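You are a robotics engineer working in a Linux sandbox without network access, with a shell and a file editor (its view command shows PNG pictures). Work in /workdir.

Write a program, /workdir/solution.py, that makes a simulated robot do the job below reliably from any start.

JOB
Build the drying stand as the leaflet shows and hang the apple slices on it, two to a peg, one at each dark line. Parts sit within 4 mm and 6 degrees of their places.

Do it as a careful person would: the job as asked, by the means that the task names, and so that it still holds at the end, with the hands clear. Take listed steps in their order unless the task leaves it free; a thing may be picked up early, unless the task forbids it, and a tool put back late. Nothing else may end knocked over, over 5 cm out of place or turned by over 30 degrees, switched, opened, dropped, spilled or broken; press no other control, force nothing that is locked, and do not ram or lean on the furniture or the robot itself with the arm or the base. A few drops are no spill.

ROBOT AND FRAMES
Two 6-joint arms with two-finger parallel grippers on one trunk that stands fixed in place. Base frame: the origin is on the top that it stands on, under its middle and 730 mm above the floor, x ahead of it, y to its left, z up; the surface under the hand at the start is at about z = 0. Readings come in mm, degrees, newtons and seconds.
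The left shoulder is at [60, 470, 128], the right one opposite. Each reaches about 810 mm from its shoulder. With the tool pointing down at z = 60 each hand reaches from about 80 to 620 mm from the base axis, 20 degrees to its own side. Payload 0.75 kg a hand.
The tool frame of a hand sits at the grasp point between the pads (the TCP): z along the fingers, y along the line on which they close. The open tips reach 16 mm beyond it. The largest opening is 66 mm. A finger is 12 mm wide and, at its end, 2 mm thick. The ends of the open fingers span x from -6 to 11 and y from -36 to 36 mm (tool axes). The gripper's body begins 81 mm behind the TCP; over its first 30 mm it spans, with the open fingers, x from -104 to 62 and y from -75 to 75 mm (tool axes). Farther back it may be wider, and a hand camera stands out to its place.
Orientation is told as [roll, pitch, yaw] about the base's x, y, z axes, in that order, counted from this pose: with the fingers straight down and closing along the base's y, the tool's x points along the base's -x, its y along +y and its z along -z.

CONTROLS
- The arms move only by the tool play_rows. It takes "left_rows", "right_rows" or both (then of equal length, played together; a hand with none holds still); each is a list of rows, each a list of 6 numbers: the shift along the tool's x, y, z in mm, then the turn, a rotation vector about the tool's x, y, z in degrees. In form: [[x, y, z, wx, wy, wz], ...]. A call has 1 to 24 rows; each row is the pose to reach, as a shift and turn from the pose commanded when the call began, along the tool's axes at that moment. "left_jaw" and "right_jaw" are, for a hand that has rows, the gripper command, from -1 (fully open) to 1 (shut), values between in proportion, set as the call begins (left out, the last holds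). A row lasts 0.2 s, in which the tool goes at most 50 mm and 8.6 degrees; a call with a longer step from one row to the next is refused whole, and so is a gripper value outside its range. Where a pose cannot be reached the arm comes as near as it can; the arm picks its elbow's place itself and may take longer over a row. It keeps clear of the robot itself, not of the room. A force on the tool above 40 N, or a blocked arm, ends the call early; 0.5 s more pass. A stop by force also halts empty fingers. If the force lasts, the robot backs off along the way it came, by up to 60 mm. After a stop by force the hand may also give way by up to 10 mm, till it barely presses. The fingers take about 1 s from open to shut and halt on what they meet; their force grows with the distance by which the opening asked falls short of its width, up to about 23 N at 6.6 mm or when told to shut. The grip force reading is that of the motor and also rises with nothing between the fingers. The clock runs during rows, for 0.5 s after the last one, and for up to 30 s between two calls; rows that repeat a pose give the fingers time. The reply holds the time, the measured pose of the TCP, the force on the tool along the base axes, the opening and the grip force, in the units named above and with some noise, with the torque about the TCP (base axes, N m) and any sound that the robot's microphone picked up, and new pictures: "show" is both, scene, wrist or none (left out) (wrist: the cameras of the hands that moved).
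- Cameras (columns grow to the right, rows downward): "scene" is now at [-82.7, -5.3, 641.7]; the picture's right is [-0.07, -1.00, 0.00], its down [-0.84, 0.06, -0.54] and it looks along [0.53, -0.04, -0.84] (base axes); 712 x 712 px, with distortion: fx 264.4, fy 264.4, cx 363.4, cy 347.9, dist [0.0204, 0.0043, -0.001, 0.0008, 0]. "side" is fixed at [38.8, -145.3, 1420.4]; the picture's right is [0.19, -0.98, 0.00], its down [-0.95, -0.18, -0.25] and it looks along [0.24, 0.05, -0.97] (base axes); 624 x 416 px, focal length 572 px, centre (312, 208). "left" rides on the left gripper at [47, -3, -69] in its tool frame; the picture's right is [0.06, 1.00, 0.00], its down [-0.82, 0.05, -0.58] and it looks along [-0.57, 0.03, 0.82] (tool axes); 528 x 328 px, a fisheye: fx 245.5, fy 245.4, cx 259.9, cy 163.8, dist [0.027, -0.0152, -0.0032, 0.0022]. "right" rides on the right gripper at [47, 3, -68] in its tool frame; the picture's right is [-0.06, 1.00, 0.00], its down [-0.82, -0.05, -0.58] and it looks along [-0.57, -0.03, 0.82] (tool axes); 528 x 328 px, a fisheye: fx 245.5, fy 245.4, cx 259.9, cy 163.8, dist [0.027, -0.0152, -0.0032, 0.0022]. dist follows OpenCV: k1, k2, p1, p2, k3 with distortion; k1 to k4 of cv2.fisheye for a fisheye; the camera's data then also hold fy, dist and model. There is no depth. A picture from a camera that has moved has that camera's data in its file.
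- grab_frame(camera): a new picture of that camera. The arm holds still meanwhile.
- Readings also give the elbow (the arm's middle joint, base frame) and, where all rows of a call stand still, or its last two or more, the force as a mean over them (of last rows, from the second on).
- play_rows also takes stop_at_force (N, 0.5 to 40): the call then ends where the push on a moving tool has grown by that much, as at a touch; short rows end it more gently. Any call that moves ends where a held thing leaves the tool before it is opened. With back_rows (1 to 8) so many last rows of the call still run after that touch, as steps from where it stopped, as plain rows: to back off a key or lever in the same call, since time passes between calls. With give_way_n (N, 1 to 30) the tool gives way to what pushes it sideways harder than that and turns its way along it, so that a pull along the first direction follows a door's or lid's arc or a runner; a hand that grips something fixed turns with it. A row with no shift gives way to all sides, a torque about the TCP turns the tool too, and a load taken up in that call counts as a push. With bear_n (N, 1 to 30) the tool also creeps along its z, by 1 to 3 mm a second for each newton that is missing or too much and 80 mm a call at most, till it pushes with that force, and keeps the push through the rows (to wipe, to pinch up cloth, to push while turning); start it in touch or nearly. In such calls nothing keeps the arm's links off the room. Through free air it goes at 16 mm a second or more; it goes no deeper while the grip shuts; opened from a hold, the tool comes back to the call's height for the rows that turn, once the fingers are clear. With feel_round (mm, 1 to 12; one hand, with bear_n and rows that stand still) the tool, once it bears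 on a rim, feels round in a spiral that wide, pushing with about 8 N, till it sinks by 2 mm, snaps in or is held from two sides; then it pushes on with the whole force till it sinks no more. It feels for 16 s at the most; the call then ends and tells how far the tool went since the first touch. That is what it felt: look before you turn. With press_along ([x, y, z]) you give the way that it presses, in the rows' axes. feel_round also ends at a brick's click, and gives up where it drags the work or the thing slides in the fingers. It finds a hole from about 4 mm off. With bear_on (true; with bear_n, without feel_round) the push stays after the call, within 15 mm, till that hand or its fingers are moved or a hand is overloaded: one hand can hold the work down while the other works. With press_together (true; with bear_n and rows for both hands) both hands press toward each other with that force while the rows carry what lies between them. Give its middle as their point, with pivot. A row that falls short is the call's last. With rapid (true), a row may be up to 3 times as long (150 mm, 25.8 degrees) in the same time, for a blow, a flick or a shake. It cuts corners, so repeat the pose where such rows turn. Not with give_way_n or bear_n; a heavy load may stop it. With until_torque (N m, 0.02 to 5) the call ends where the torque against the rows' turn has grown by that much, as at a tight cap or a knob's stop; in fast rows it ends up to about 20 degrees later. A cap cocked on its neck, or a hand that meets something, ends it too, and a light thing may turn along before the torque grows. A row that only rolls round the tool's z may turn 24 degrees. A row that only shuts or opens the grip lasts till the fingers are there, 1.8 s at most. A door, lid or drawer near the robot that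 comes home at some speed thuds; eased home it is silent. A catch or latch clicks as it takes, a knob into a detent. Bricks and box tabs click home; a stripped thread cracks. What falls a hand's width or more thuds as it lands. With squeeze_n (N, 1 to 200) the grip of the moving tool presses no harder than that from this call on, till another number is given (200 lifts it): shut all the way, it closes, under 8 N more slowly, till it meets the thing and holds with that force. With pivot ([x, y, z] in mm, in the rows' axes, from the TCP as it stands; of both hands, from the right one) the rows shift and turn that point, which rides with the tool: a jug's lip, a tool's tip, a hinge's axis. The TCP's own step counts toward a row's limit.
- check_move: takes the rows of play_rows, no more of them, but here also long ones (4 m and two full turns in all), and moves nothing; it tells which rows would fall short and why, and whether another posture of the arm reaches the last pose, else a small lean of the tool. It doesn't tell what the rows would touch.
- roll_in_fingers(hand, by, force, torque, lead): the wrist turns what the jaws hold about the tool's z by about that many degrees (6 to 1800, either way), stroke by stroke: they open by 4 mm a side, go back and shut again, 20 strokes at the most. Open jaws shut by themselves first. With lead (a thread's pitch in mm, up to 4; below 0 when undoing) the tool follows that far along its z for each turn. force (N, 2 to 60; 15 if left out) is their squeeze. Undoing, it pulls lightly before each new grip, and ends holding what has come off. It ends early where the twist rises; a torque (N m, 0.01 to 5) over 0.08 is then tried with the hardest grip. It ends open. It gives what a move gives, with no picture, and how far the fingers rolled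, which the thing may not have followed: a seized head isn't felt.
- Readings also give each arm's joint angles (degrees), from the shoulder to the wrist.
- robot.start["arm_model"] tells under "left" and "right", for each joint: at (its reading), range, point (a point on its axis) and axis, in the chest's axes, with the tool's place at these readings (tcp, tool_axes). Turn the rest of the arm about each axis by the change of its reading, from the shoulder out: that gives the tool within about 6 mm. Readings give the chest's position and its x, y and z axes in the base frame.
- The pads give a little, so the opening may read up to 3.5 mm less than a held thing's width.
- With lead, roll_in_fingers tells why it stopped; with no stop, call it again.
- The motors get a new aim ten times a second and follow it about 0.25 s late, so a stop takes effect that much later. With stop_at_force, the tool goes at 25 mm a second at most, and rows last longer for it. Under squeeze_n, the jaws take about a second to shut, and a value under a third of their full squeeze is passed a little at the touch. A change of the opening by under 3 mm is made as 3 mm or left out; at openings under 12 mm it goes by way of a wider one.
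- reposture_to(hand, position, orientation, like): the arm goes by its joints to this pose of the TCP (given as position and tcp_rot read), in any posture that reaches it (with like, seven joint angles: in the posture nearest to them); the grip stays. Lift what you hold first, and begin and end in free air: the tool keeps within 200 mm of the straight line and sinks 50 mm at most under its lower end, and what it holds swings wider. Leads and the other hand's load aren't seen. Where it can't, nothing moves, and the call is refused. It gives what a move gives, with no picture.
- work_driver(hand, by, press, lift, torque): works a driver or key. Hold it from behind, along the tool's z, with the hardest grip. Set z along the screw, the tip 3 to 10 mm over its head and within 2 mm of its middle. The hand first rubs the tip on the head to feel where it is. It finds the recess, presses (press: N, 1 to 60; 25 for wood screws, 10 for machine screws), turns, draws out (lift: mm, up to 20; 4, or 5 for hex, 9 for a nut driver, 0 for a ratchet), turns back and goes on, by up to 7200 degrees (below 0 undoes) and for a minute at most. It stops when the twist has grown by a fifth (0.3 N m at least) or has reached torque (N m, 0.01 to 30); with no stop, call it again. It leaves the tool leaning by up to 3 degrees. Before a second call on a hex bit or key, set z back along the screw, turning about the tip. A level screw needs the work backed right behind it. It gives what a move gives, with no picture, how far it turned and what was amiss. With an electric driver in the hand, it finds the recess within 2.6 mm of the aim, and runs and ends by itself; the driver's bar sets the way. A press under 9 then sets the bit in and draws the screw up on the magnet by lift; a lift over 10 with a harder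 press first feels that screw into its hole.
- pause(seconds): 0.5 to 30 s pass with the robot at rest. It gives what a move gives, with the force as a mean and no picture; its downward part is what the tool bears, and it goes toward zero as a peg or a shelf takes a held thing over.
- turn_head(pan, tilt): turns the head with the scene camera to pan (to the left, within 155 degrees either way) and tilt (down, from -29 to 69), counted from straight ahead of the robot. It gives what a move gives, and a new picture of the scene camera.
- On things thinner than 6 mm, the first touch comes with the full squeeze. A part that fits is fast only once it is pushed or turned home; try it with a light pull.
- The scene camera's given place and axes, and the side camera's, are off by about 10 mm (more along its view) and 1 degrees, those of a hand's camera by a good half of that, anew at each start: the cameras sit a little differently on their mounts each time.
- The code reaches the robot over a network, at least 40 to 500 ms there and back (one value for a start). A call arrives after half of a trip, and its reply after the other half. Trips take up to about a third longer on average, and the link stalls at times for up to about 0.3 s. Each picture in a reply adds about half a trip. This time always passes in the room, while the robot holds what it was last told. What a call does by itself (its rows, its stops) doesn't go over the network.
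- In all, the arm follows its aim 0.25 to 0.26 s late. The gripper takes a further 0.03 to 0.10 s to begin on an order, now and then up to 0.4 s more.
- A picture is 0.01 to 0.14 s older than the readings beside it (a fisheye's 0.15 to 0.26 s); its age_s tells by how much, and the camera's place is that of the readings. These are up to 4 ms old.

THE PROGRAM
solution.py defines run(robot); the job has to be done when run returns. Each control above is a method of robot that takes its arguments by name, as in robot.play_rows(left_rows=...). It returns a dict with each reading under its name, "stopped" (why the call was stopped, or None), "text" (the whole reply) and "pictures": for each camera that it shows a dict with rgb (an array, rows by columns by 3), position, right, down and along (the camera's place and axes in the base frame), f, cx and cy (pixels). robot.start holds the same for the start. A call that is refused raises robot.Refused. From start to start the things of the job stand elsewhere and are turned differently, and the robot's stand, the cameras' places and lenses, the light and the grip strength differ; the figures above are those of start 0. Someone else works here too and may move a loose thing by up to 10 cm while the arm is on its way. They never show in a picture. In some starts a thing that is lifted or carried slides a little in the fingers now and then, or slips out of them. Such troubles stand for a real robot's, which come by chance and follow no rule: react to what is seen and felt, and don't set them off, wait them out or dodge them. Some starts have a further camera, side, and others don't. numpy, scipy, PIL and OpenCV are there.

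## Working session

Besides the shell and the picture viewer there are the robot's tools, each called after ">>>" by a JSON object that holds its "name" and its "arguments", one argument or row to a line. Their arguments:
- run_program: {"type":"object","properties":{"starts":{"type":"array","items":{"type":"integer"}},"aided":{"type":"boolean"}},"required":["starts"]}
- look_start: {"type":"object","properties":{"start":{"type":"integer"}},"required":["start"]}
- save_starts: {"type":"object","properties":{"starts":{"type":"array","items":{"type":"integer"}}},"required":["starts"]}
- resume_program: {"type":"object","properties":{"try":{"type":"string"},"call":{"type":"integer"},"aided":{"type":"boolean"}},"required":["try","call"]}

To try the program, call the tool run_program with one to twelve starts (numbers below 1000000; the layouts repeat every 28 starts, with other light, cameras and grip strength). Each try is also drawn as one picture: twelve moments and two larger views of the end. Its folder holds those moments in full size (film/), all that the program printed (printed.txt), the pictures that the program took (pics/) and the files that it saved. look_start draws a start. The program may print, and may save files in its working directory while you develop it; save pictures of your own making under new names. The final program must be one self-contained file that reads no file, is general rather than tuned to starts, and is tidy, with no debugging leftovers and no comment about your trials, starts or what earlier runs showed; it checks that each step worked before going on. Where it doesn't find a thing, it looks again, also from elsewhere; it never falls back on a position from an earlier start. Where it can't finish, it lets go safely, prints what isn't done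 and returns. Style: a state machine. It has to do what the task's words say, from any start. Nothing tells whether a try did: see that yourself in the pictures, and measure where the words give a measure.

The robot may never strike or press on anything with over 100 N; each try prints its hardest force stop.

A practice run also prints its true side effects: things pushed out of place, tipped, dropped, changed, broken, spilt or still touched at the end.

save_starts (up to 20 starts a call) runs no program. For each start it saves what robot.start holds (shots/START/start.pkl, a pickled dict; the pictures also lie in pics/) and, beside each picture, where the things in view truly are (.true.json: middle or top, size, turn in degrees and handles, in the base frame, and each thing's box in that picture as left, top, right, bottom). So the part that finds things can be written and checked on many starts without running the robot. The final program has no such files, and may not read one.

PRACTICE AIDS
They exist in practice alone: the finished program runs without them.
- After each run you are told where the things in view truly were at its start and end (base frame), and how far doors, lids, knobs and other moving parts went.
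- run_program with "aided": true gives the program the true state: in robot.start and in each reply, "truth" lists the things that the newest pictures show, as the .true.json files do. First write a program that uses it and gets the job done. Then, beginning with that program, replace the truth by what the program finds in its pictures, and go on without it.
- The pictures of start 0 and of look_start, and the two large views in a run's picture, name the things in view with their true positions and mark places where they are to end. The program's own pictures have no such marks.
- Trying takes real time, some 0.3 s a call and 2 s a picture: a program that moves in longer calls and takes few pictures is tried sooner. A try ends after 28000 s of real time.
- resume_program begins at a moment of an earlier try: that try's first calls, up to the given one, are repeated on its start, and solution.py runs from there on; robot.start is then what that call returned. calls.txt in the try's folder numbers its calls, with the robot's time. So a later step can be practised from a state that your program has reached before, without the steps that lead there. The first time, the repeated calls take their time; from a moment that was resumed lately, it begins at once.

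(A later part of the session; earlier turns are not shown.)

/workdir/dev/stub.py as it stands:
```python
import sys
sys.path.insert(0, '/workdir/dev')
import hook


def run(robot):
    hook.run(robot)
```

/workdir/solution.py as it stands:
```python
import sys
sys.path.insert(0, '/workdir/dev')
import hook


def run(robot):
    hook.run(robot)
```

>>> {"name": "run_program", "arguments": {
  "starts": [56,62]
}}

```text
start 56: the program ran to its end; ended at 1247 s after 610 calls; force stops 0; side effects: none; picture: runs/026_start56/film.png
truly, at the start (base frame, mm): drying stand foot middle [497.0, -120.0, 29.0], turned 180.0 degrees; forked mast middle [362.0, 287.0, 73.0], turned 162.0 degrees; cross bar middle [190.0, -94.0, 15.0], turned 88.0 degrees; drying peg middle [334.0, 147.0, 27.0], turned -101.0 degrees; cored apple slice middle [424.0, -364.0, 38.0], turned -103.0 degrees; cored apple slice middle [406.0, -442.0, 38.0], turned -103.0 degrees; drying peg middle [326.0, 104.0, 27.0], turned -101.0 degrees; cored apple slice middle [467.0, -374.0, 38.0], turned -103.0 degrees; cored apple slice middle [449.0, -451.0, 38.0], turned -103.0 degrees; drying peg middle [318.0, 65.0, 27.0], turned -101.0 degrees; cored apple slice middle [510.0, -383.0, 38.0], turned -103.0 degrees; cored apple slice middle [492.0, -461.0, 38.0], turned -103.0 degrees; drying peg middle [310.0, 24.0, 27.0], turned -101.0 degrees; cored apple slice middle [553.0, -393.0, 38.0], turned -103.0 degrees; cored apple slice middle [535.0, -471.0, 38.0], turned -103.0 degrees; peg rest middle [312.0, 86.0, 14.0], turned -101.0 degrees
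truly, at the end (base frame, mm): drying stand foot middle [497.0, -120.0, 29.0], turned 180.0 degrees; forked mast middle [497.0, -174.0, 97.0], turned 0.0 degrees; cross bar middle [496.0, -172.0, 155.0], turned 180.0 degrees; drying peg middle [373.0, -113.0, 148.0], turned -150.0 degrees; cored apple slice middle [623.0, -124.0, 143.0], turned 20.0 degrees; cored apple slice middle [454.0, -125.0, 143.0], turned -177.0 degrees; drying peg middle [453.0, -115.0, 148.0], turned -34.0 degrees; cored apple slice middle [540.0, -126.0, 143.0], turned 9.0 degrees; cored apple slice middle [372.0, -123.0, 143.0], turned 5.0 degrees; drying peg middle [540.0, -115.0, 148.0], turned -175.0 degrees; cored apple slice middle [624.0, -77.0, 137.0], turned 13.0 degrees; cored apple slice middle [455.0, -81.0, 138.0], turned -176.0 degrees; drying peg middle [622.0, -114.0, 148.0], turned 178.0 degrees; cored apple slice middle [539.0, -80.0, 138.0], turned 11.0 degrees; cored apple slice middle [374.0, -77.0, 138.0], turned 180.0 degrees; slice rack middle [475.0, -417.0, 12.0], turned -104.0 degrees
The stand is built and all slices hang at their lines.

start 62: the program ran to its end; ended at 1301 s after 534 calls; force stops 0; side effects: none; picture: runs/026_start62/film.png
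truly, at the start (base frame, mm): drying stand foot middle [444.0, -126.0, 29.0], turned -84.0 degrees; forked mast middle [198.0, -37.0, 73.0], turned 137.0 degrees; cross bar middle [276.0, -271.0, 15.0], turned 85.0 degrees; drying peg middle [424.0, 249.0, 27.0], turned -105.0 degrees; cored apple slice middle [441.0, -377.0, 38.0], turned -100.0 degrees; cored apple slice middle [428.0, -456.0, 38.0], turned -100.0 degrees; drying peg middle [412.0, 206.0, 27.0], turned -105.0 degrees; cored apple slice middle [485.0, -384.0, 38.0], turned -100.0 degrees; cored apple slice middle [471.0, -463.0, 38.0], turned -100.0 degrees; drying peg middle [402.0, 167.0, 27.0], turned -105.0 degrees; cored apple slice middle [528.0, -392.0, 38.0], turned -100.0 degrees; cored apple slice middle [515.0, -470.0, 38.0], turned -100.0 degrees; drying peg middle [391.0, 127.0, 27.0], turned -105.0 degrees; cored apple slice middle [572.0, -399.0, 38.0], turned -100.0 degrees; cored apple slice middle [558.0, -478.0, 38.0], turned -100.0 degrees; peg rest middle [398.0, 190.0, 14.0], turned -105.0 degrees
truly, at the end (base frame, mm): drying stand foot middle [444.0, -126.0, 29.0], turned -84.0 degrees; forked mast middle [497.0, -121.0, 97.0], turned 96.0 degrees; cross bar middle [496.0, -122.0, 155.0], turned -84.0 degrees; drying peg middle [451.0, -252.0, 148.0], turned 92.0 degrees; cored apple slice middle [436.0, -1.0, 143.0], turned 111.0 degrees; cored apple slice middle [453.0, -169.0, 143.0], turned -84.0 degrees; drying peg middle [443.0, -171.0, 148.0], turned 94.0 degrees; cored apple slice middle [444.0, -82.0, 143.0], turned -81.0 degrees; cored apple slice middle [461.0, -252.0, 143.0], turned 98.0 degrees; drying peg middle [435.0, -84.0, 148.0], turned -92.0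 degrees; cored apple slice middle [390.0, -6.0, 138.0], turned -82.0 degrees; cored apple slice middle [407.0, -175.0, 138.0], turned -86.0 degrees; drying peg middle [426.0, -3.0, 148.0], turned -89.0 degrees; cored apple slice middle [399.0, -89.0, 138.0], turned -85.0 degrees; cored apple slice middle [414.0, -256.0, 138.0], turned -86.0 degrees; slice rack middle [499.0, -427.0, 12.0], turned -100.0 degrees
The stand is built and all slices hang at their lines.
```

```bash
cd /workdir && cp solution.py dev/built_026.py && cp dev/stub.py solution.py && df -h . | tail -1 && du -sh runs
```

```text
/dev/vda        252G  7.8G   74G  10% /
6.1G	runs
```

>>> {"name": "run_program", "arguments": {
  "starts": [65,66,67,68,69,70,71,72]
}}

```text
start 65: the program ran to its end; ended at 1137 s after 539 calls; force stops 0; side effects: none; picture: runs/027_start65/film.png
truly, at the start (base frame, mm): drying stand foot middle [455.0, -136.0, 29.0], turned -95.0 degrees; forked mast middle [277.0, 116.0, 73.0], turned -81.0 degrees; cross bar middle [151.0, -53.0, 15.0], turned -85.0 degrees; drying peg middle [491.0, 211.0, 27.0], turned -107.0 degrees; cored apple slice middle [458.0, -399.0, 38.0], turned -115.0 degrees; cored apple slice middle [425.0, -471.0, 38.0], turned -115.0 degrees; drying peg middle [478.0, 170.0, 27.0], turned -107.0 degrees; cored apple slice middle [498.0, -417.0, 38.0], turned -115.0 degrees; cored apple slice middle [465.0, -490.0, 38.0], turned -115.0 degrees; drying peg middle [466.0, 131.0, 27.0], turned -107.0 degrees; cored apple slice middle [538.0, -435.0, 38.0], turned -115.0 degrees; cored apple slice middle [505.0, -508.0, 38.0], turned -115.0 degrees; drying peg middle [454.0, 91.0, 27.0], turned -107.0 degrees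; cored apple slice middle [578.0, -454.0, 38.0], turned -115.0 degrees; cored apple slice middle [545.0, -526.0, 38.0], turned -115.0 degrees; peg rest middle [463.0, 154.0, 14.0], turned -107.0 degrees
truly, at the end (base frame, mm): drying stand foot middle [455.0, -136.0, 29.0], turned -95.0 degrees; forked mast middle [508.0, -141.0, 97.0], turned -95.0 degrees; cross bar middle [507.0, -141.0, 155.0], turned 85.0 degrees; drying peg middle [440.0, -260.0, 148.0], turned 84.0 degrees; cored apple slice middle [470.0, -12.0, 143.0], turned 99.0 degrees; cored apple slice middle [456.0, -182.0, 143.0], turned -93.0 degrees; drying peg middle [446.0, -182.0, 148.0], turned 84.0 degrees; cored apple slice middle [463.0, -91.0, 143.0], turned 90.0 degrees; cored apple slice middle [450.0, -260.0, 143.0], turned 87.0 degrees; drying peg middle [454.0, -90.0, 148.0], turned -106.0 degrees; cored apple slice middle [425.0, -8.0, 138.0], turned 92.0 degrees; cored apple slice middle [409.0, -178.0, 138.0], turned 86.0 degrees; drying peg middle [460.0, -12.0, 148.0], turned -99.0 degrees; cored apple slice middle [417.0, -86.0, 138.0], turned -98.0 degrees; cored apple slice middle [403.0, -258.0, 138.0], turned -97.0 degrees; slice rack middle [500.0, -462.0, 12.0], turned -115.0 degrees
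undone [] end DONE 14 calls 539 real 1516

start 66: the program ran to its end; ended at 1157 s after 546 calls; force stops 0; side effects: none; picture: runs/027_start66/film.png
truly, at the start (base frame, mm): drying stand foot middle [441.0, -90.0, 29.0], turned -94.0 degrees; forked mast middle [305.0, 167.0, 73.0], turned 2.0 degrees; cross bar middle [222.0, -65.0, 15.0], turned 98.0 degrees; drying peg middle [445.0, 311.0, 27.0], turned -101.0 degrees; cored apple slice middle [348.0, -372.0, 38.0], turned -99.0 degrees; cored apple slice middle [336.0, -451.0, 38.0], turned -99.0 degrees; drying peg middle [437.0, 269.0, 27.0], turned -101.0 degrees; cored apple slice middle [392.0, -379.0, 38.0], turned -99.0 degrees; cored apple slice middle [380.0, -458.0, 38.0], turned -99.0 degrees; drying peg middle [430.0, 229.0, 27.0], turned -101.0 degrees; cored apple slice middle [435.0, -385.0, 38.0], turned -99.0 degrees; cored apple slice middle [424.0, -464.0, 38.0], turned -99.0 degrees; drying peg middle [422.0, 188.0, 27.0], turned -101.0 degrees; cored apple slice middle [479.0, -392.0, 38.0], turned -99.0 degrees; cored apple slice middle [467.0, -471.0, 38.0], turned -99.0 degrees; slice rack middle [408.0, -422.0, 12.0], turned -99.0 degrees
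truly, at the end (base frame, mm): drying stand foot middle [440.0, -91.0, 29.0], turned -94.0 degrees; forked mast middle [493.0, -95.0, 97.0], turned -94.0 degrees; cross bar middle [492.0, -95.0, 155.0], turned 86.0 degrees; drying peg middle [426.0, -215.0, 148.0], turned 80.0 degrees; cored apple slice middle [452.0, 33.0, 143.0], turned 96.0 degrees; cored apple slice middle [440.0, -136.0, 143.0], turned 91.0 degrees; drying peg middle [431.0, -136.0, 148.0], turned 85.0 degrees; cored apple slice middle [448.0, -47.0, 143.0], turned -91.0 degrees; cored apple slice middle [436.0, -214.0, 143.0], turned 86.0 degrees; drying peg middle [437.0, -48.0, 148.0], turned -96.0 degrees; cored apple slice middle [406.0, 36.0, 138.0], turned 92.0 degrees; cored apple slice middle [393.0, -134.0, 138.0], turned 88.0 degrees; drying peg middle [442.0, 34.0, 148.0], turned -98.0 degrees; cored apple slice middle [402.0, -48.0, 138.0], turned 89.0 degrees; cored apple slice middle [392.0, -211.0, 138.0], turned -97.0 degrees; slice rack middle [406.0, -421.0, 12.0], turned -99.0 degrees
undone [] end DONE 14 calls 546 real 1492

start 67: the program ran to its end; ended at 1165 s after 545 calls; force stops 0; side effects: none; picture: runs/027_start67/film.png
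truly, at the start (base frame, mm): drying stand foot middle [423.0, -174.0, 29.0], turned 179.0 degrees; forked mast middle [172.0, 107.0, 73.0], turned -65.0 degrees; cross bar middle [112.0, -122.0, 15.0], turned -87.0 degrees; drying peg middle [325.0, 192.0, 27.0], turned -89.0 degrees; cored apple slice middle [214.0, -331.0, 38.0], turned -90.0 degrees; cored apple slice middle [215.0, -411.0, 38.0], turned -90.0 degrees; drying peg middle [326.0, 148.0, 27.0], turned -89.0 degrees; cored apple slice middle [258.0, -331.0, 38.0], turned -90.0 degrees; cored apple slice middle [259.0, -411.0, 38.0], turned -90.0 degrees; drying peg middle [327.0, 108.0, 27.0], turned -89.0 degrees; cored apple slice middle [302.0, -330.0, 38.0], turned -90.0 degrees; cored apple slice middle [303.0, -410.0, 38.0], turned -90.0 degrees; drying peg middle [328.0, 66.0, 27.0], turned -89.0 degrees; cored apple slice middle [346.0, -330.0, 38.0], turned -90.0 degrees; cored apple slice middle [347.0, -410.0, 38.0], turned -90.0 degrees; peg rest middle [317.0, 128.0, 14.0], turned -89.0 degrees
truly, at the end (base frame, mm): drying stand foot middle [423.0, -174.0, 29.0], turned 179.0 degrees; forked mast middle [421.0, -228.0, 97.0], turned 179.0 degrees; cross bar middle [421.0, -226.0, 155.0], turned -1.0 degrees; drying peg middle [298.0, -166.0, 148.0], turned -173.0 degrees; cored apple slice middle [549.0, -182.0, 143.0], turned 4.0 degrees; cored apple slice middle [375.0, -178.0, 143.0], turned -174.0 degrees; drying peg middle [377.0, -168.0, 148.0], turned -147.0 degrees; cored apple slice middle [466.0, -181.0, 143.0], turned 5.0 degrees; cored apple slice middle [297.0, -175.0, 143.0], turned -161.0 degrees; drying peg middle [468.0, -170.0, 148.0], turned 180.0 degrees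; cored apple slice middle [550.0, -135.0, 138.0], turned 12.0 degrees; cored apple slice middle [376.0, -132.0, 138.0], turned 178.0 degrees; drying peg middle [548.0, -172.0, 148.0], turned 180.0 degrees; cored apple slice middle [468.0, -134.0, 138.0], turned 180.0 degrees; cored apple slice middle [301.0, -131.0, 138.0], turned 3.0 degrees; slice rack middle [279.0, -371.0, 12.0], turned -90.0 degrees
undone [] end DONE 14 calls 545 real 1528

start 68: the program ran to its end; ended at 1147 s after 536 calls; force stops 0; side effects: none; picture: runs/027_start68/film.png
truly, at the start (base frame, mm): drying stand foot middle [315.0, -176.0, 29.0], turned -88.0 degrees; forked mast middle [129.0, -4.0, 73.0], turned 40.0 degrees; cross bar middle [46.0, -124.0, 15.0], turned -164.0 degrees; drying peg middle [366.0, 171.0, 27.0], turned -96.0 degrees; cored apple slice middle [232.0, -400.0, 38.0], turned -105.0 degrees; cored apple slice middle [212.0, -477.0, 38.0], turned -105.0 degrees; drying peg middle [361.0, 127.0, 27.0], turned -96.0 degrees; cored apple slice middle [275.0, -411.0, 38.0], turned -105.0 degrees; cored apple slice middle [254.0, -488.0, 38.0], turned -105.0 degrees; drying peg middle [357.0, 87.0, 27.0], turned -96.0 degrees; cored apple slice middle [317.0, -423.0, 38.0], turned -105.0 degrees; cored apple slice middle [296.0, -500.0, 38.0], turned -105.0 degrees; drying peg middle [353.0, 45.0, 27.0], turned -96.0 degrees; cored apple slice middle [360.0, -434.0, 38.0], turned -105.0 degrees; cored apple slice middle [339.0, -511.0, 38.0], turned -105.0 degrees; peg rest middle [349.0, 108.0, 14.0], turned -96.0 degrees
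truly, at the end (base frame, mm): drying stand foot middle [315.0, -176.0, 29.0], turned -88.0 degrees; forked mast middle [368.0, -174.0, 97.0], turned -88.0 degrees; cross bar middle [366.0, -175.0, 155.0], turned -88.0 degrees; drying peg middle [314.0, -303.0, 148.0], turned -96.0 degrees; cored apple slice middle [315.0, -52.0, 143.0], turned 98.0 degrees; cored apple slice middle [321.0, -222.0, 143.0], turned -84.0 degrees; drying peg middle [311.0, -223.0, 148.0], turned -91.0 degrees; cored apple slice middle [317.0, -133.0, 143.0], turned 95.0 degrees; cored apple slice middle [325.0, -304.0, 143.0], turned 92.0 degrees; drying peg middle [308.0, -132.0, 148.0], turned -92.0 degrees; cored apple slice middle [268.0, -55.0, 138.0], turned 95.0 degrees; cored apple slice middle [275.0, -225.0, 138.0], turned -88.0 degrees; drying peg middle [304.0, -53.0, 148.0], turned -91.0 degrees; cored apple slice middle [272.0, -133.0, 138.0], turned 94.0 degrees; cored apple slice middle [278.0, -305.0, 138.0], turned -88.0 degrees; slice rack middle [285.0, -455.0, 12.0], turned -105.0 degrees
undone [] end DONE 14 calls 536 real 1487

start 69: the program ran to its end; ended at 1090 s after 539 calls; force stops 0; side effects: none; picture: runs/027_start69/film.png
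truly, at the start (base frame, mm): drying stand foot middle [353.0, -129.0, 29.0], turned 86.0 degrees; forked mast middle [253.0, 102.0, 73.0], turned 168.0 degrees; cross bar middle [111.0, 2.0, 15.0], turned 99.0 degrees; drying peg middle [427.0, 217.0, 27.0], turned -105.0 degrees; cored apple slice middle [283.0, -485.0, 38.0], turned -58.0 degrees; cored apple slice middle [326.0, -552.0, 38.0], turned -58.0 degrees; drying peg middle [416.0, 175.0, 27.0], turned -105.0 degrees; cored apple slice middle [320.0, -461.0, 38.0], turned -58.0 degrees; cored apple slice middle [363.0, -528.0, 38.0], turned -58.0 degrees; drying peg middle [405.0, 136.0, 27.0], turned -105.0 degrees; cored apple slice middle [358.0, -437.0, 38.0], turned -58.0 degrees; cored apple slice middle [400.0, -505.0, 38.0], turned -58.0 degrees; drying peg middle [394.0, 96.0, 27.0], turned -105.0 degrees; cored apple slice middle [395.0, -414.0, 38.0], turned -58.0 degrees; cored apple slice middle [438.0, -481.0, 38.0], turned -58.0 degrees; slice rack middle [360.0, -483.0, 12.0], turned -58.0 degrees
truly, at the end (base frame, mm): drying stand foot middle [353.0, -129.0, 29.0], turned 86.0 degrees; forked mast middle [300.0, -126.0, 97.0], turned 86.0 degrees; cross bar middle [302.0, -126.0, 155.0], turned 86.0 degrees; drying peg middle [349.0, -254.0, 148.0], turned -98.0 degrees; cored apple slice middle [346.0, -174.0, 143.0], turned -92.0 degrees; cored apple slice middle [340.0, -254.0, 143.0], turned 85.0 degrees; drying peg middle [355.0, -176.0, 148.0], turned -96.0 degrees; cored apple slice middle [360.0, -5.0, 143.0], turned 61.0 degrees; cored apple slice middle [394.0, -178.0, 138.0], turned 80.0 degrees; drying peg middle [362.0, -86.0, 148.0], turned 90.0 degrees; cored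 apple slice middle [352.0, -86.0, 143.0], turned 80.0 degrees; cored apple slice middle [387.0, -255.0, 138.0], turned 81.0 degrees; drying peg middle [368.0, -7.0, 148.0], turned 89.0 degrees; cored apple slice middle [405.0, -9.0, 138.0], turned 64.0 degrees; cored apple slice middle [398.0, -89.0, 138.0], turned 80.0 degrees; slice rack middle [360.0, -483.0, 12.0], turned -57.0 degrees
undone [] end DONE 14 calls 539 real 1431

start 70: the program ran to its end; ended at 1149 s after 566 calls; force stops 0; side effects: none; picture: runs/027_start70/film.png
truly, at the start (base frame, mm): drying stand foot middle [397.0, -158.0, 29.0], turned 104.0 degrees; forked mast middle [170.0, 111.0, 73.0], turned 3.0 degrees; cross bar middle [208.0, -209.0, 15.0], turned -102.0 degrees; drying peg middle [395.0, 203.0, 27.0], turned -75.0 degrees; cored apple slice middle [401.0, -396.0, 38.0], turned -88.0 degrees; cored apple slice middle [403.0, -476.0, 38.0], turned -88.0 degrees; drying peg middle [406.0, 160.0, 27.0], turned -75.0 degrees; cored apple slice middle [445.0, -395.0, 38.0], turned -88.0 degrees; cored apple slice middle [447.0, -475.0, 38.0], turned -88.0 degrees; drying peg middle [416.0, 121.0, 27.0], turned -75.0 degrees; cored apple slice middle [489.0, -393.0, 38.0], turned -88.0 degrees; cored apple slice middle [491.0, -473.0, 38.0], turned -88.0 degrees; drying peg middle [427.0, 81.0, 27.0], turned -75.0 degrees; cored apple slice middle [533.0, -392.0, 38.0], turned -88.0 degrees; cored apple slice middle [535.0, -472.0, 38.0], turned -88.0 degrees; peg rest middle [401.0, 138.0, 14.0], turned -75.0 degrees
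truly, at the end (base frame, mm): drying stand foot middle [397.0, -158.0, 29.0], turned 104.0 degrees; forked mast middle [345.0, -172.0, 97.0], turned -76.0 degrees; cross bar middle [347.0, -172.0, 155.0], turned -76.0 degrees; drying peg middle [433.0, -277.0, 148.0], turned 137.0 degrees; cored apple slice middle [363.0, -37.0, 143.0], turned 83.0 degrees; cored apple slice middle [405.0, -203.0, 143.0], turned 98.0 degrees; drying peg middle [415.0, -200.0, 148.0], turned 136.0 degrees; cored apple slice middle [381.0, -117.0, 143.0], turned 94.0 degrees; cored apple slice middle [424.0, -279.0, 143.0], turned -76.0 degrees; drying peg middle [391.0, -114.0, 148.0], turned 113.0 degrees; cored apple slice middle [407.0, -27.0, 138.0], turned -84.0 degrees; cored apple slice middle [450.0, -190.0, 137.0], turned -77.0 degrees; drying peg middle [372.0, -36.0, 148.0], turned 114.0 degrees; cored apple slice middle [426.0, -105.0, 138.0], turned -82.0 degrees; cored apple slice middle [468.0, -265.0, 138.0], turned -81.0 degrees; slice rack middle [467.0, -434.0, 12.0], turned -88.0 degrees
undone [] end DONE 14 calls 566 real 1556

start 71: the program ran to its end; ended at 1564 s after 727 calls; force stops 0; side effects: none; picture: runs/027_start71/film.png
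truly, at the start (base frame, mm): drying stand foot middle [552.0, -181.0, 29.0], turned -173.0 degrees; forked mast middle [230.0, -189.0, 73.0], turned -164.0 degrees; cross bar middle [305.0, 21.0, 15.0], turned -174.0 degrees; drying peg middle [456.0, 218.0, 27.0], turned -118.0 degrees; cored apple slice middle [399.0, -453.0, 38.0], turned -63.0 degrees; cored apple slice middle [436.0, -525.0, 38.0], turned -63.0 degrees; drying peg middle [436.0, 180.0, 27.0], turned -118.0 degrees; cored apple slice middle [439.0, -433.0, 38.0], turned -63.0 degrees; cored apple slice middle [475.0, -505.0, 38.0], turned -63.0 degrees; drying peg middle [417.0, 144.0, 27.0], turned -118.0 degrees; cored apple slice middle [478.0, -413.0, 38.0], turned -63.0 degrees; cored apple slice middle [514.0, -485.0, 38.0], turned -63.0 degrees; drying peg middle [397.0, 107.0, 27.0], turned -118.0 degrees; cored apple slice middle [517.0, -393.0, 38.0], turned -63.0 degrees; cored apple slice middle [553.0, -465.0, 38.0], turned -63.0 degrees; peg rest middle [417.0, 167.0, 14.0], turned -118.0 degrees
truly, at the end (base frame, mm): drying stand foot middle [550.0, -185.0, 29.0], turned -172.0 degrees; forked mast middle [558.0, -238.0, 97.0], turned -172.0 degrees; cross bar middle [557.0, -236.0, 155.0], turned -172.0 degrees; drying peg middle [424.0, -198.0, 148.0], turned 11.0 degrees; cored apple slice middle [506.0, -195.0, 143.0], turned -171.0 degrees; cored apple slice middle [676.0, -170.0, 143.0], turned 30.0 degrees; drying peg middle [505.0, -186.0, 148.0], turned 12.0 degrees; cored apple slice middle [425.0, -207.0, 143.0], turned 13.0 degrees; cored apple slice middle [595.0, -181.0, 143.0], turned 31.0 degrees; drying peg middle [593.0, -172.0, 148.0], turned -172.0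 degrees; cored apple slice middle [501.0, -149.0, 138.0], turned -171.0 degrees; cored apple slice middle [668.0, -126.0, 138.0], turned 19.0 degrees; drying peg middle [673.0, -161.0, 148.0], turned -173.0 degrees; cored apple slice middle [418.0, -162.0, 138.0], turned -170.0 degrees; cored apple slice middle [588.0, -136.0, 138.0], turned 30.0 degrees; slice rack middle [474.0, -460.0, 12.0], turned -63.0 degrees
undone [] end DONE 14 calls 727 real 2059

start 72: the program ran to its end; ended at 1164 s after 576 calls; force stops 0; side effects: none; picture: runs/027_start72/film.png
truly, at the start (base frame, mm): drying stand foot middle [342.0, -53.0, 29.0], turned 0.0 degrees; forked mast middle [53.0, 269.0, 73.0], turned 83.0 degrees; cross bar middle [-6.0, 131.0, 15.0], turned 161.0 degrees; drying peg middle [233.0, 361.0, 27.0], turned -114.0 degrees; cored apple slice middle [155.0, -229.0, 38.0], turned -99.0 degrees; cored apple slice middle [143.0, -308.0, 38.0], turned -99.0 degrees; drying peg middle [215.0, 321.0, 27.0], turned -114.0 degrees; cored apple slice middle [199.0, -236.0, 38.0], turned -99.0 degrees; cored apple slice middle [187.0, -315.0, 38.0], turned -99.0 degrees; drying peg middle [199.0, 284.0, 27.0], turned -114.0 degrees; cored apple slice middle [242.0, -243.0, 38.0], turned -99.0 degrees; cored apple slice middle [230.0, -322.0, 38.0], turned -99.0 degrees; drying peg middle [182.0, 246.0, 27.0], turned -114.0 degrees; cored apple slice middle [286.0, -249.0, 38.0], turned -99.0 degrees; cored apple slice middle [274.0, -328.0, 38.0], turned -99.0 degrees; leaflet middle [484.0, 383.0, 133.0], turned -97.0 degrees
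truly, at the end (base frame, mm): drying stand foot middle [342.0, -53.0, 29.0], turned 0.0 degrees; forked mast middle [342.0, 1.0, 97.0], turned 180.0 degrees; cross bar middle [342.0, -1.0, 155.0], turned 180.0 degrees; drying peg middle [216.0, -58.0, 148.0], turned -1.0 degrees; cored apple slice middle [296.0, -96.0, 138.0], turned -3.0 degrees; cored apple slice middle [295.0, -47.0, 143.0], turned 173.0 degrees; drying peg middle [295.0, -58.0, 148.0], turned -5.0 degrees; cored apple slice middle [470.0, -96.0, 138.0], turned -180.0 degrees; cored apple slice middle [469.0, -49.0, 143.0], turned 176.0 degrees; drying peg middle [387.0, -58.0, 148.0], turned -178.0 degrees; cored apple slice middle [216.0, -94.0, 138.0], turned -2.0 degrees; cored apple slice middle [217.0, -48.0, 143.0], turned 179.0 degrees; drying peg middle [468.0, -59.0, 148.0], turned -26.0 degrees; cored apple slice middle [387.0, -94.0, 138.0], turned -1.0 degrees; cored apple slice middle [386.0, -48.0, 143.0], turned -6.0 degrees; leaflet middle [484.0, 383.0, 133.0], turned -97.0 degrees
undone [] end DONE 14 calls 576 real 1554
```

```bash
cd /workdir && python dev/sm.py 027 | sed -E 's/ \[[-0-9. ]+\]//g; s/^c[0-9]+ //' | tr '\n' ' ' | sed -E 's/# /\n# /g; s/ +/ /g; s/([io][1-4] R lt[0-9], ?)+/../g' | cut -c1-1500
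```

```text
# 027_start65 s R lp22,p10,p-2, f R lp29,18,p5,p-0, h1 L lp17,p10,p2,p0, h2 L lp22,13,p6,p0, h3 L>R lp18,p10,p0, h4 L>R lp16,p7,p0, INSPECT ..o3 R !! Trouble in BRING: the slice1 is not where it should be <m235 c416 r s1:0.48> RECOVERR lt6, ..INSPECT !! undone [] 
# 027_start66 s R lp25,p15,p9,4,p4, !! Trouble in PUSH: the foot is not where it should be <m98 c62 r mast:0.78> RECOVER WITHDRAW f R lp20,p10,p1, CHECK h1 L lp18,p14,p10,8,p3,p0, h2 L lp11,p2,p0, h3 L>R lp21,17,p10,p1, h4 L>R lp17,p8,p0, INSPECT ..INSPECT !! undone [] 
# 027_start67 s R lp21,p5,p-1, f R lp17,p5,p1, h1 R lp17,p13,p8,p3,p0, h2 R lp15,p7,p1, h3 L lp16,p9,p1, h4 L lp15,p9,p1, INSPECT ..i4 R !! Trouble in BRING: the right arm was stopped: stopped in row 17 (right hand): the held thing left the tool; the commanded pose is now the measured one RECOVER SEEK i4 L>R lt5, ..INSPECT !! undone [] 
# 027_start68 s R lp16,p2,p-1, f !! Trouble in PICK: the bar is not where it should be <m79 c64 r bar:0.00> RECOVER SEEK f R lp20,p7,p-0, h1 L lp20,p13,p5,p0, h2 R lp17,p10,p2,p0, h3 R lp17,p11,p4,p0, h4 !! Trouble in PICK: the right arm can't reach there RECOVERR lp20,22, WITHDRAW42, lp14,p6,p0, INSPECT ..INSPECT CHECK !! undone [] 
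# 027_start69 s L lp23,p11,p-1, f R lp17,p0, h4 L lp20,19,p12,p4,p0, h3 L lp16,p6,p0, h2 L>R lp20,20,p16,p10,p3,p0, h1 L>R lp17,p10,p2,p0, INSPECT ..INSPECT CHECK CHECK !! undone [] 
# 027_start70 s R lp30,22,p13,p1, f R lp17,p6,p-1, h4 L lp21,22, WITHDRAW40, lp23, WITHDRAW36, lp23, WITHDRAW40, lp22,11,p5,p1, h3 L lp14,p4,p1, h2 L>R lp16,p10,p2,p1, h1 L>R lp17,p10,p1,p-0, INSPECT ..INSPECT CHECK CHECK !! undone [] 
# 027_start71 s R lp23,p11,p-1, f R lp17,p7,p7,7,p7,7, h1 R lp21,20,p12,p5,p0, h2 R lp15,p7,p0, h3 L>R lp15,p8,p1,p0, h4 L lp22,24, WITHDRAW44, lp15,p !! Trouble in PUSH: the left arm can't reach there RECOVER WITHDRAW34, lp23, WITHDRAW43, lp17,p9,p !! Trouble in PUSH: the left arm can't reach there RECOVER WITHDRAW35, lp24, WITHDRAW42, lp15,p !! Trouble in PUSH: the left arm can't reach there RECOVER WITHDRAW36, lp22,24, WITHDRAW42, lp23, WITHDRAW39, lp23, WITHDRAW41, lp23, WITHDRAW38, l !! Trouble in LINE_UP: the left arm can't reach there RECOVERL PUT_DOWN SEEK h4 L>R lp15,p6,p0, INSPECT ..INSPECT CHECK CHECK CHECK !! undone [] 
# 027_start72 s L lp22,p21,17,p8,p2,p5,0, f !! Trouble in PICK: the left arm finds no free way RECOVER SEEK f L lp22,p15,16,p12,12, WITHDRAW h4 R lp20,19,p13,p6,p-0, h3 L>R lp22,22, WITHDRAW40, lp16,p8,p0, h2 L lp16,p8,p1, h1 L lp16,p8,p1, INSPECT ..unseen<m272 c335 r s3:0.01> CHECK ADJUST i2 -4,t6, ..INSPECT !! undone [] 
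```

```bash
cd /workdir; ls; wc -l src/*.py; ls dev
```

```text
__pycache__
dev
mont.py
pics
runs
shots
solution.py
src
src_ctx4
src_ctx5
src_ctx6
start0
v
   165 src/a_geometry.py
   317 src/b_shapes.py
   199 src/c_vision.py
   203 src/d_world.py
   170 src/e_search.py
    91 src/f_plan.py
   167 src/g_arms.py
   221 src/h_grips.py
   633 src/i_job.py
  2166 total
__pycache__
base.py
build.py
built_026.py
cache0.pkl
cache1.pkl
cache10.pkl
cache11.pkl
cache12.pkl
cache13.pkl
cache14.pkl
cache15.pkl
cache16.pkl
cache17.pkl
cache18.pkl
cache19.pkl
cache2.pkl
cache20.pkl
cache21.pkl
cache22.pkl
cache23.pkl
cache24.pkl
cache25.pkl
cache26.pkl
cache27.pkl
cache3.pkl
cache4.pkl
cache5.pkl
cache6.pkl
cache7.pkl
cache8.pkl
cache9.pkl
ck.py
d1.txt
d2.txt
dry.py
dv.py
ed.py
exp2.py
exp3.py
exp_peg.py
hook.py
lay.py
lk.py
res.py
slid.py
sm.py
stub.py
t1.py
t10.py
t11.py
t12.py
t13.py
t14.py
t15.py
t16.py
t17.py
t18.py
t19.py
t2.py
t20.py
t21.py
t22.py
t22b.py
t3.py
t30.py
t31.py
t4.py
t40.py
t5.py
t50.py
t51.py
t52.py
t53.py
t54.py
t55.py
t56.py
t57.py
t58.py
t59.py
t6.py
t60.py
t7.py
t8.py
t9.py
vis.py
```

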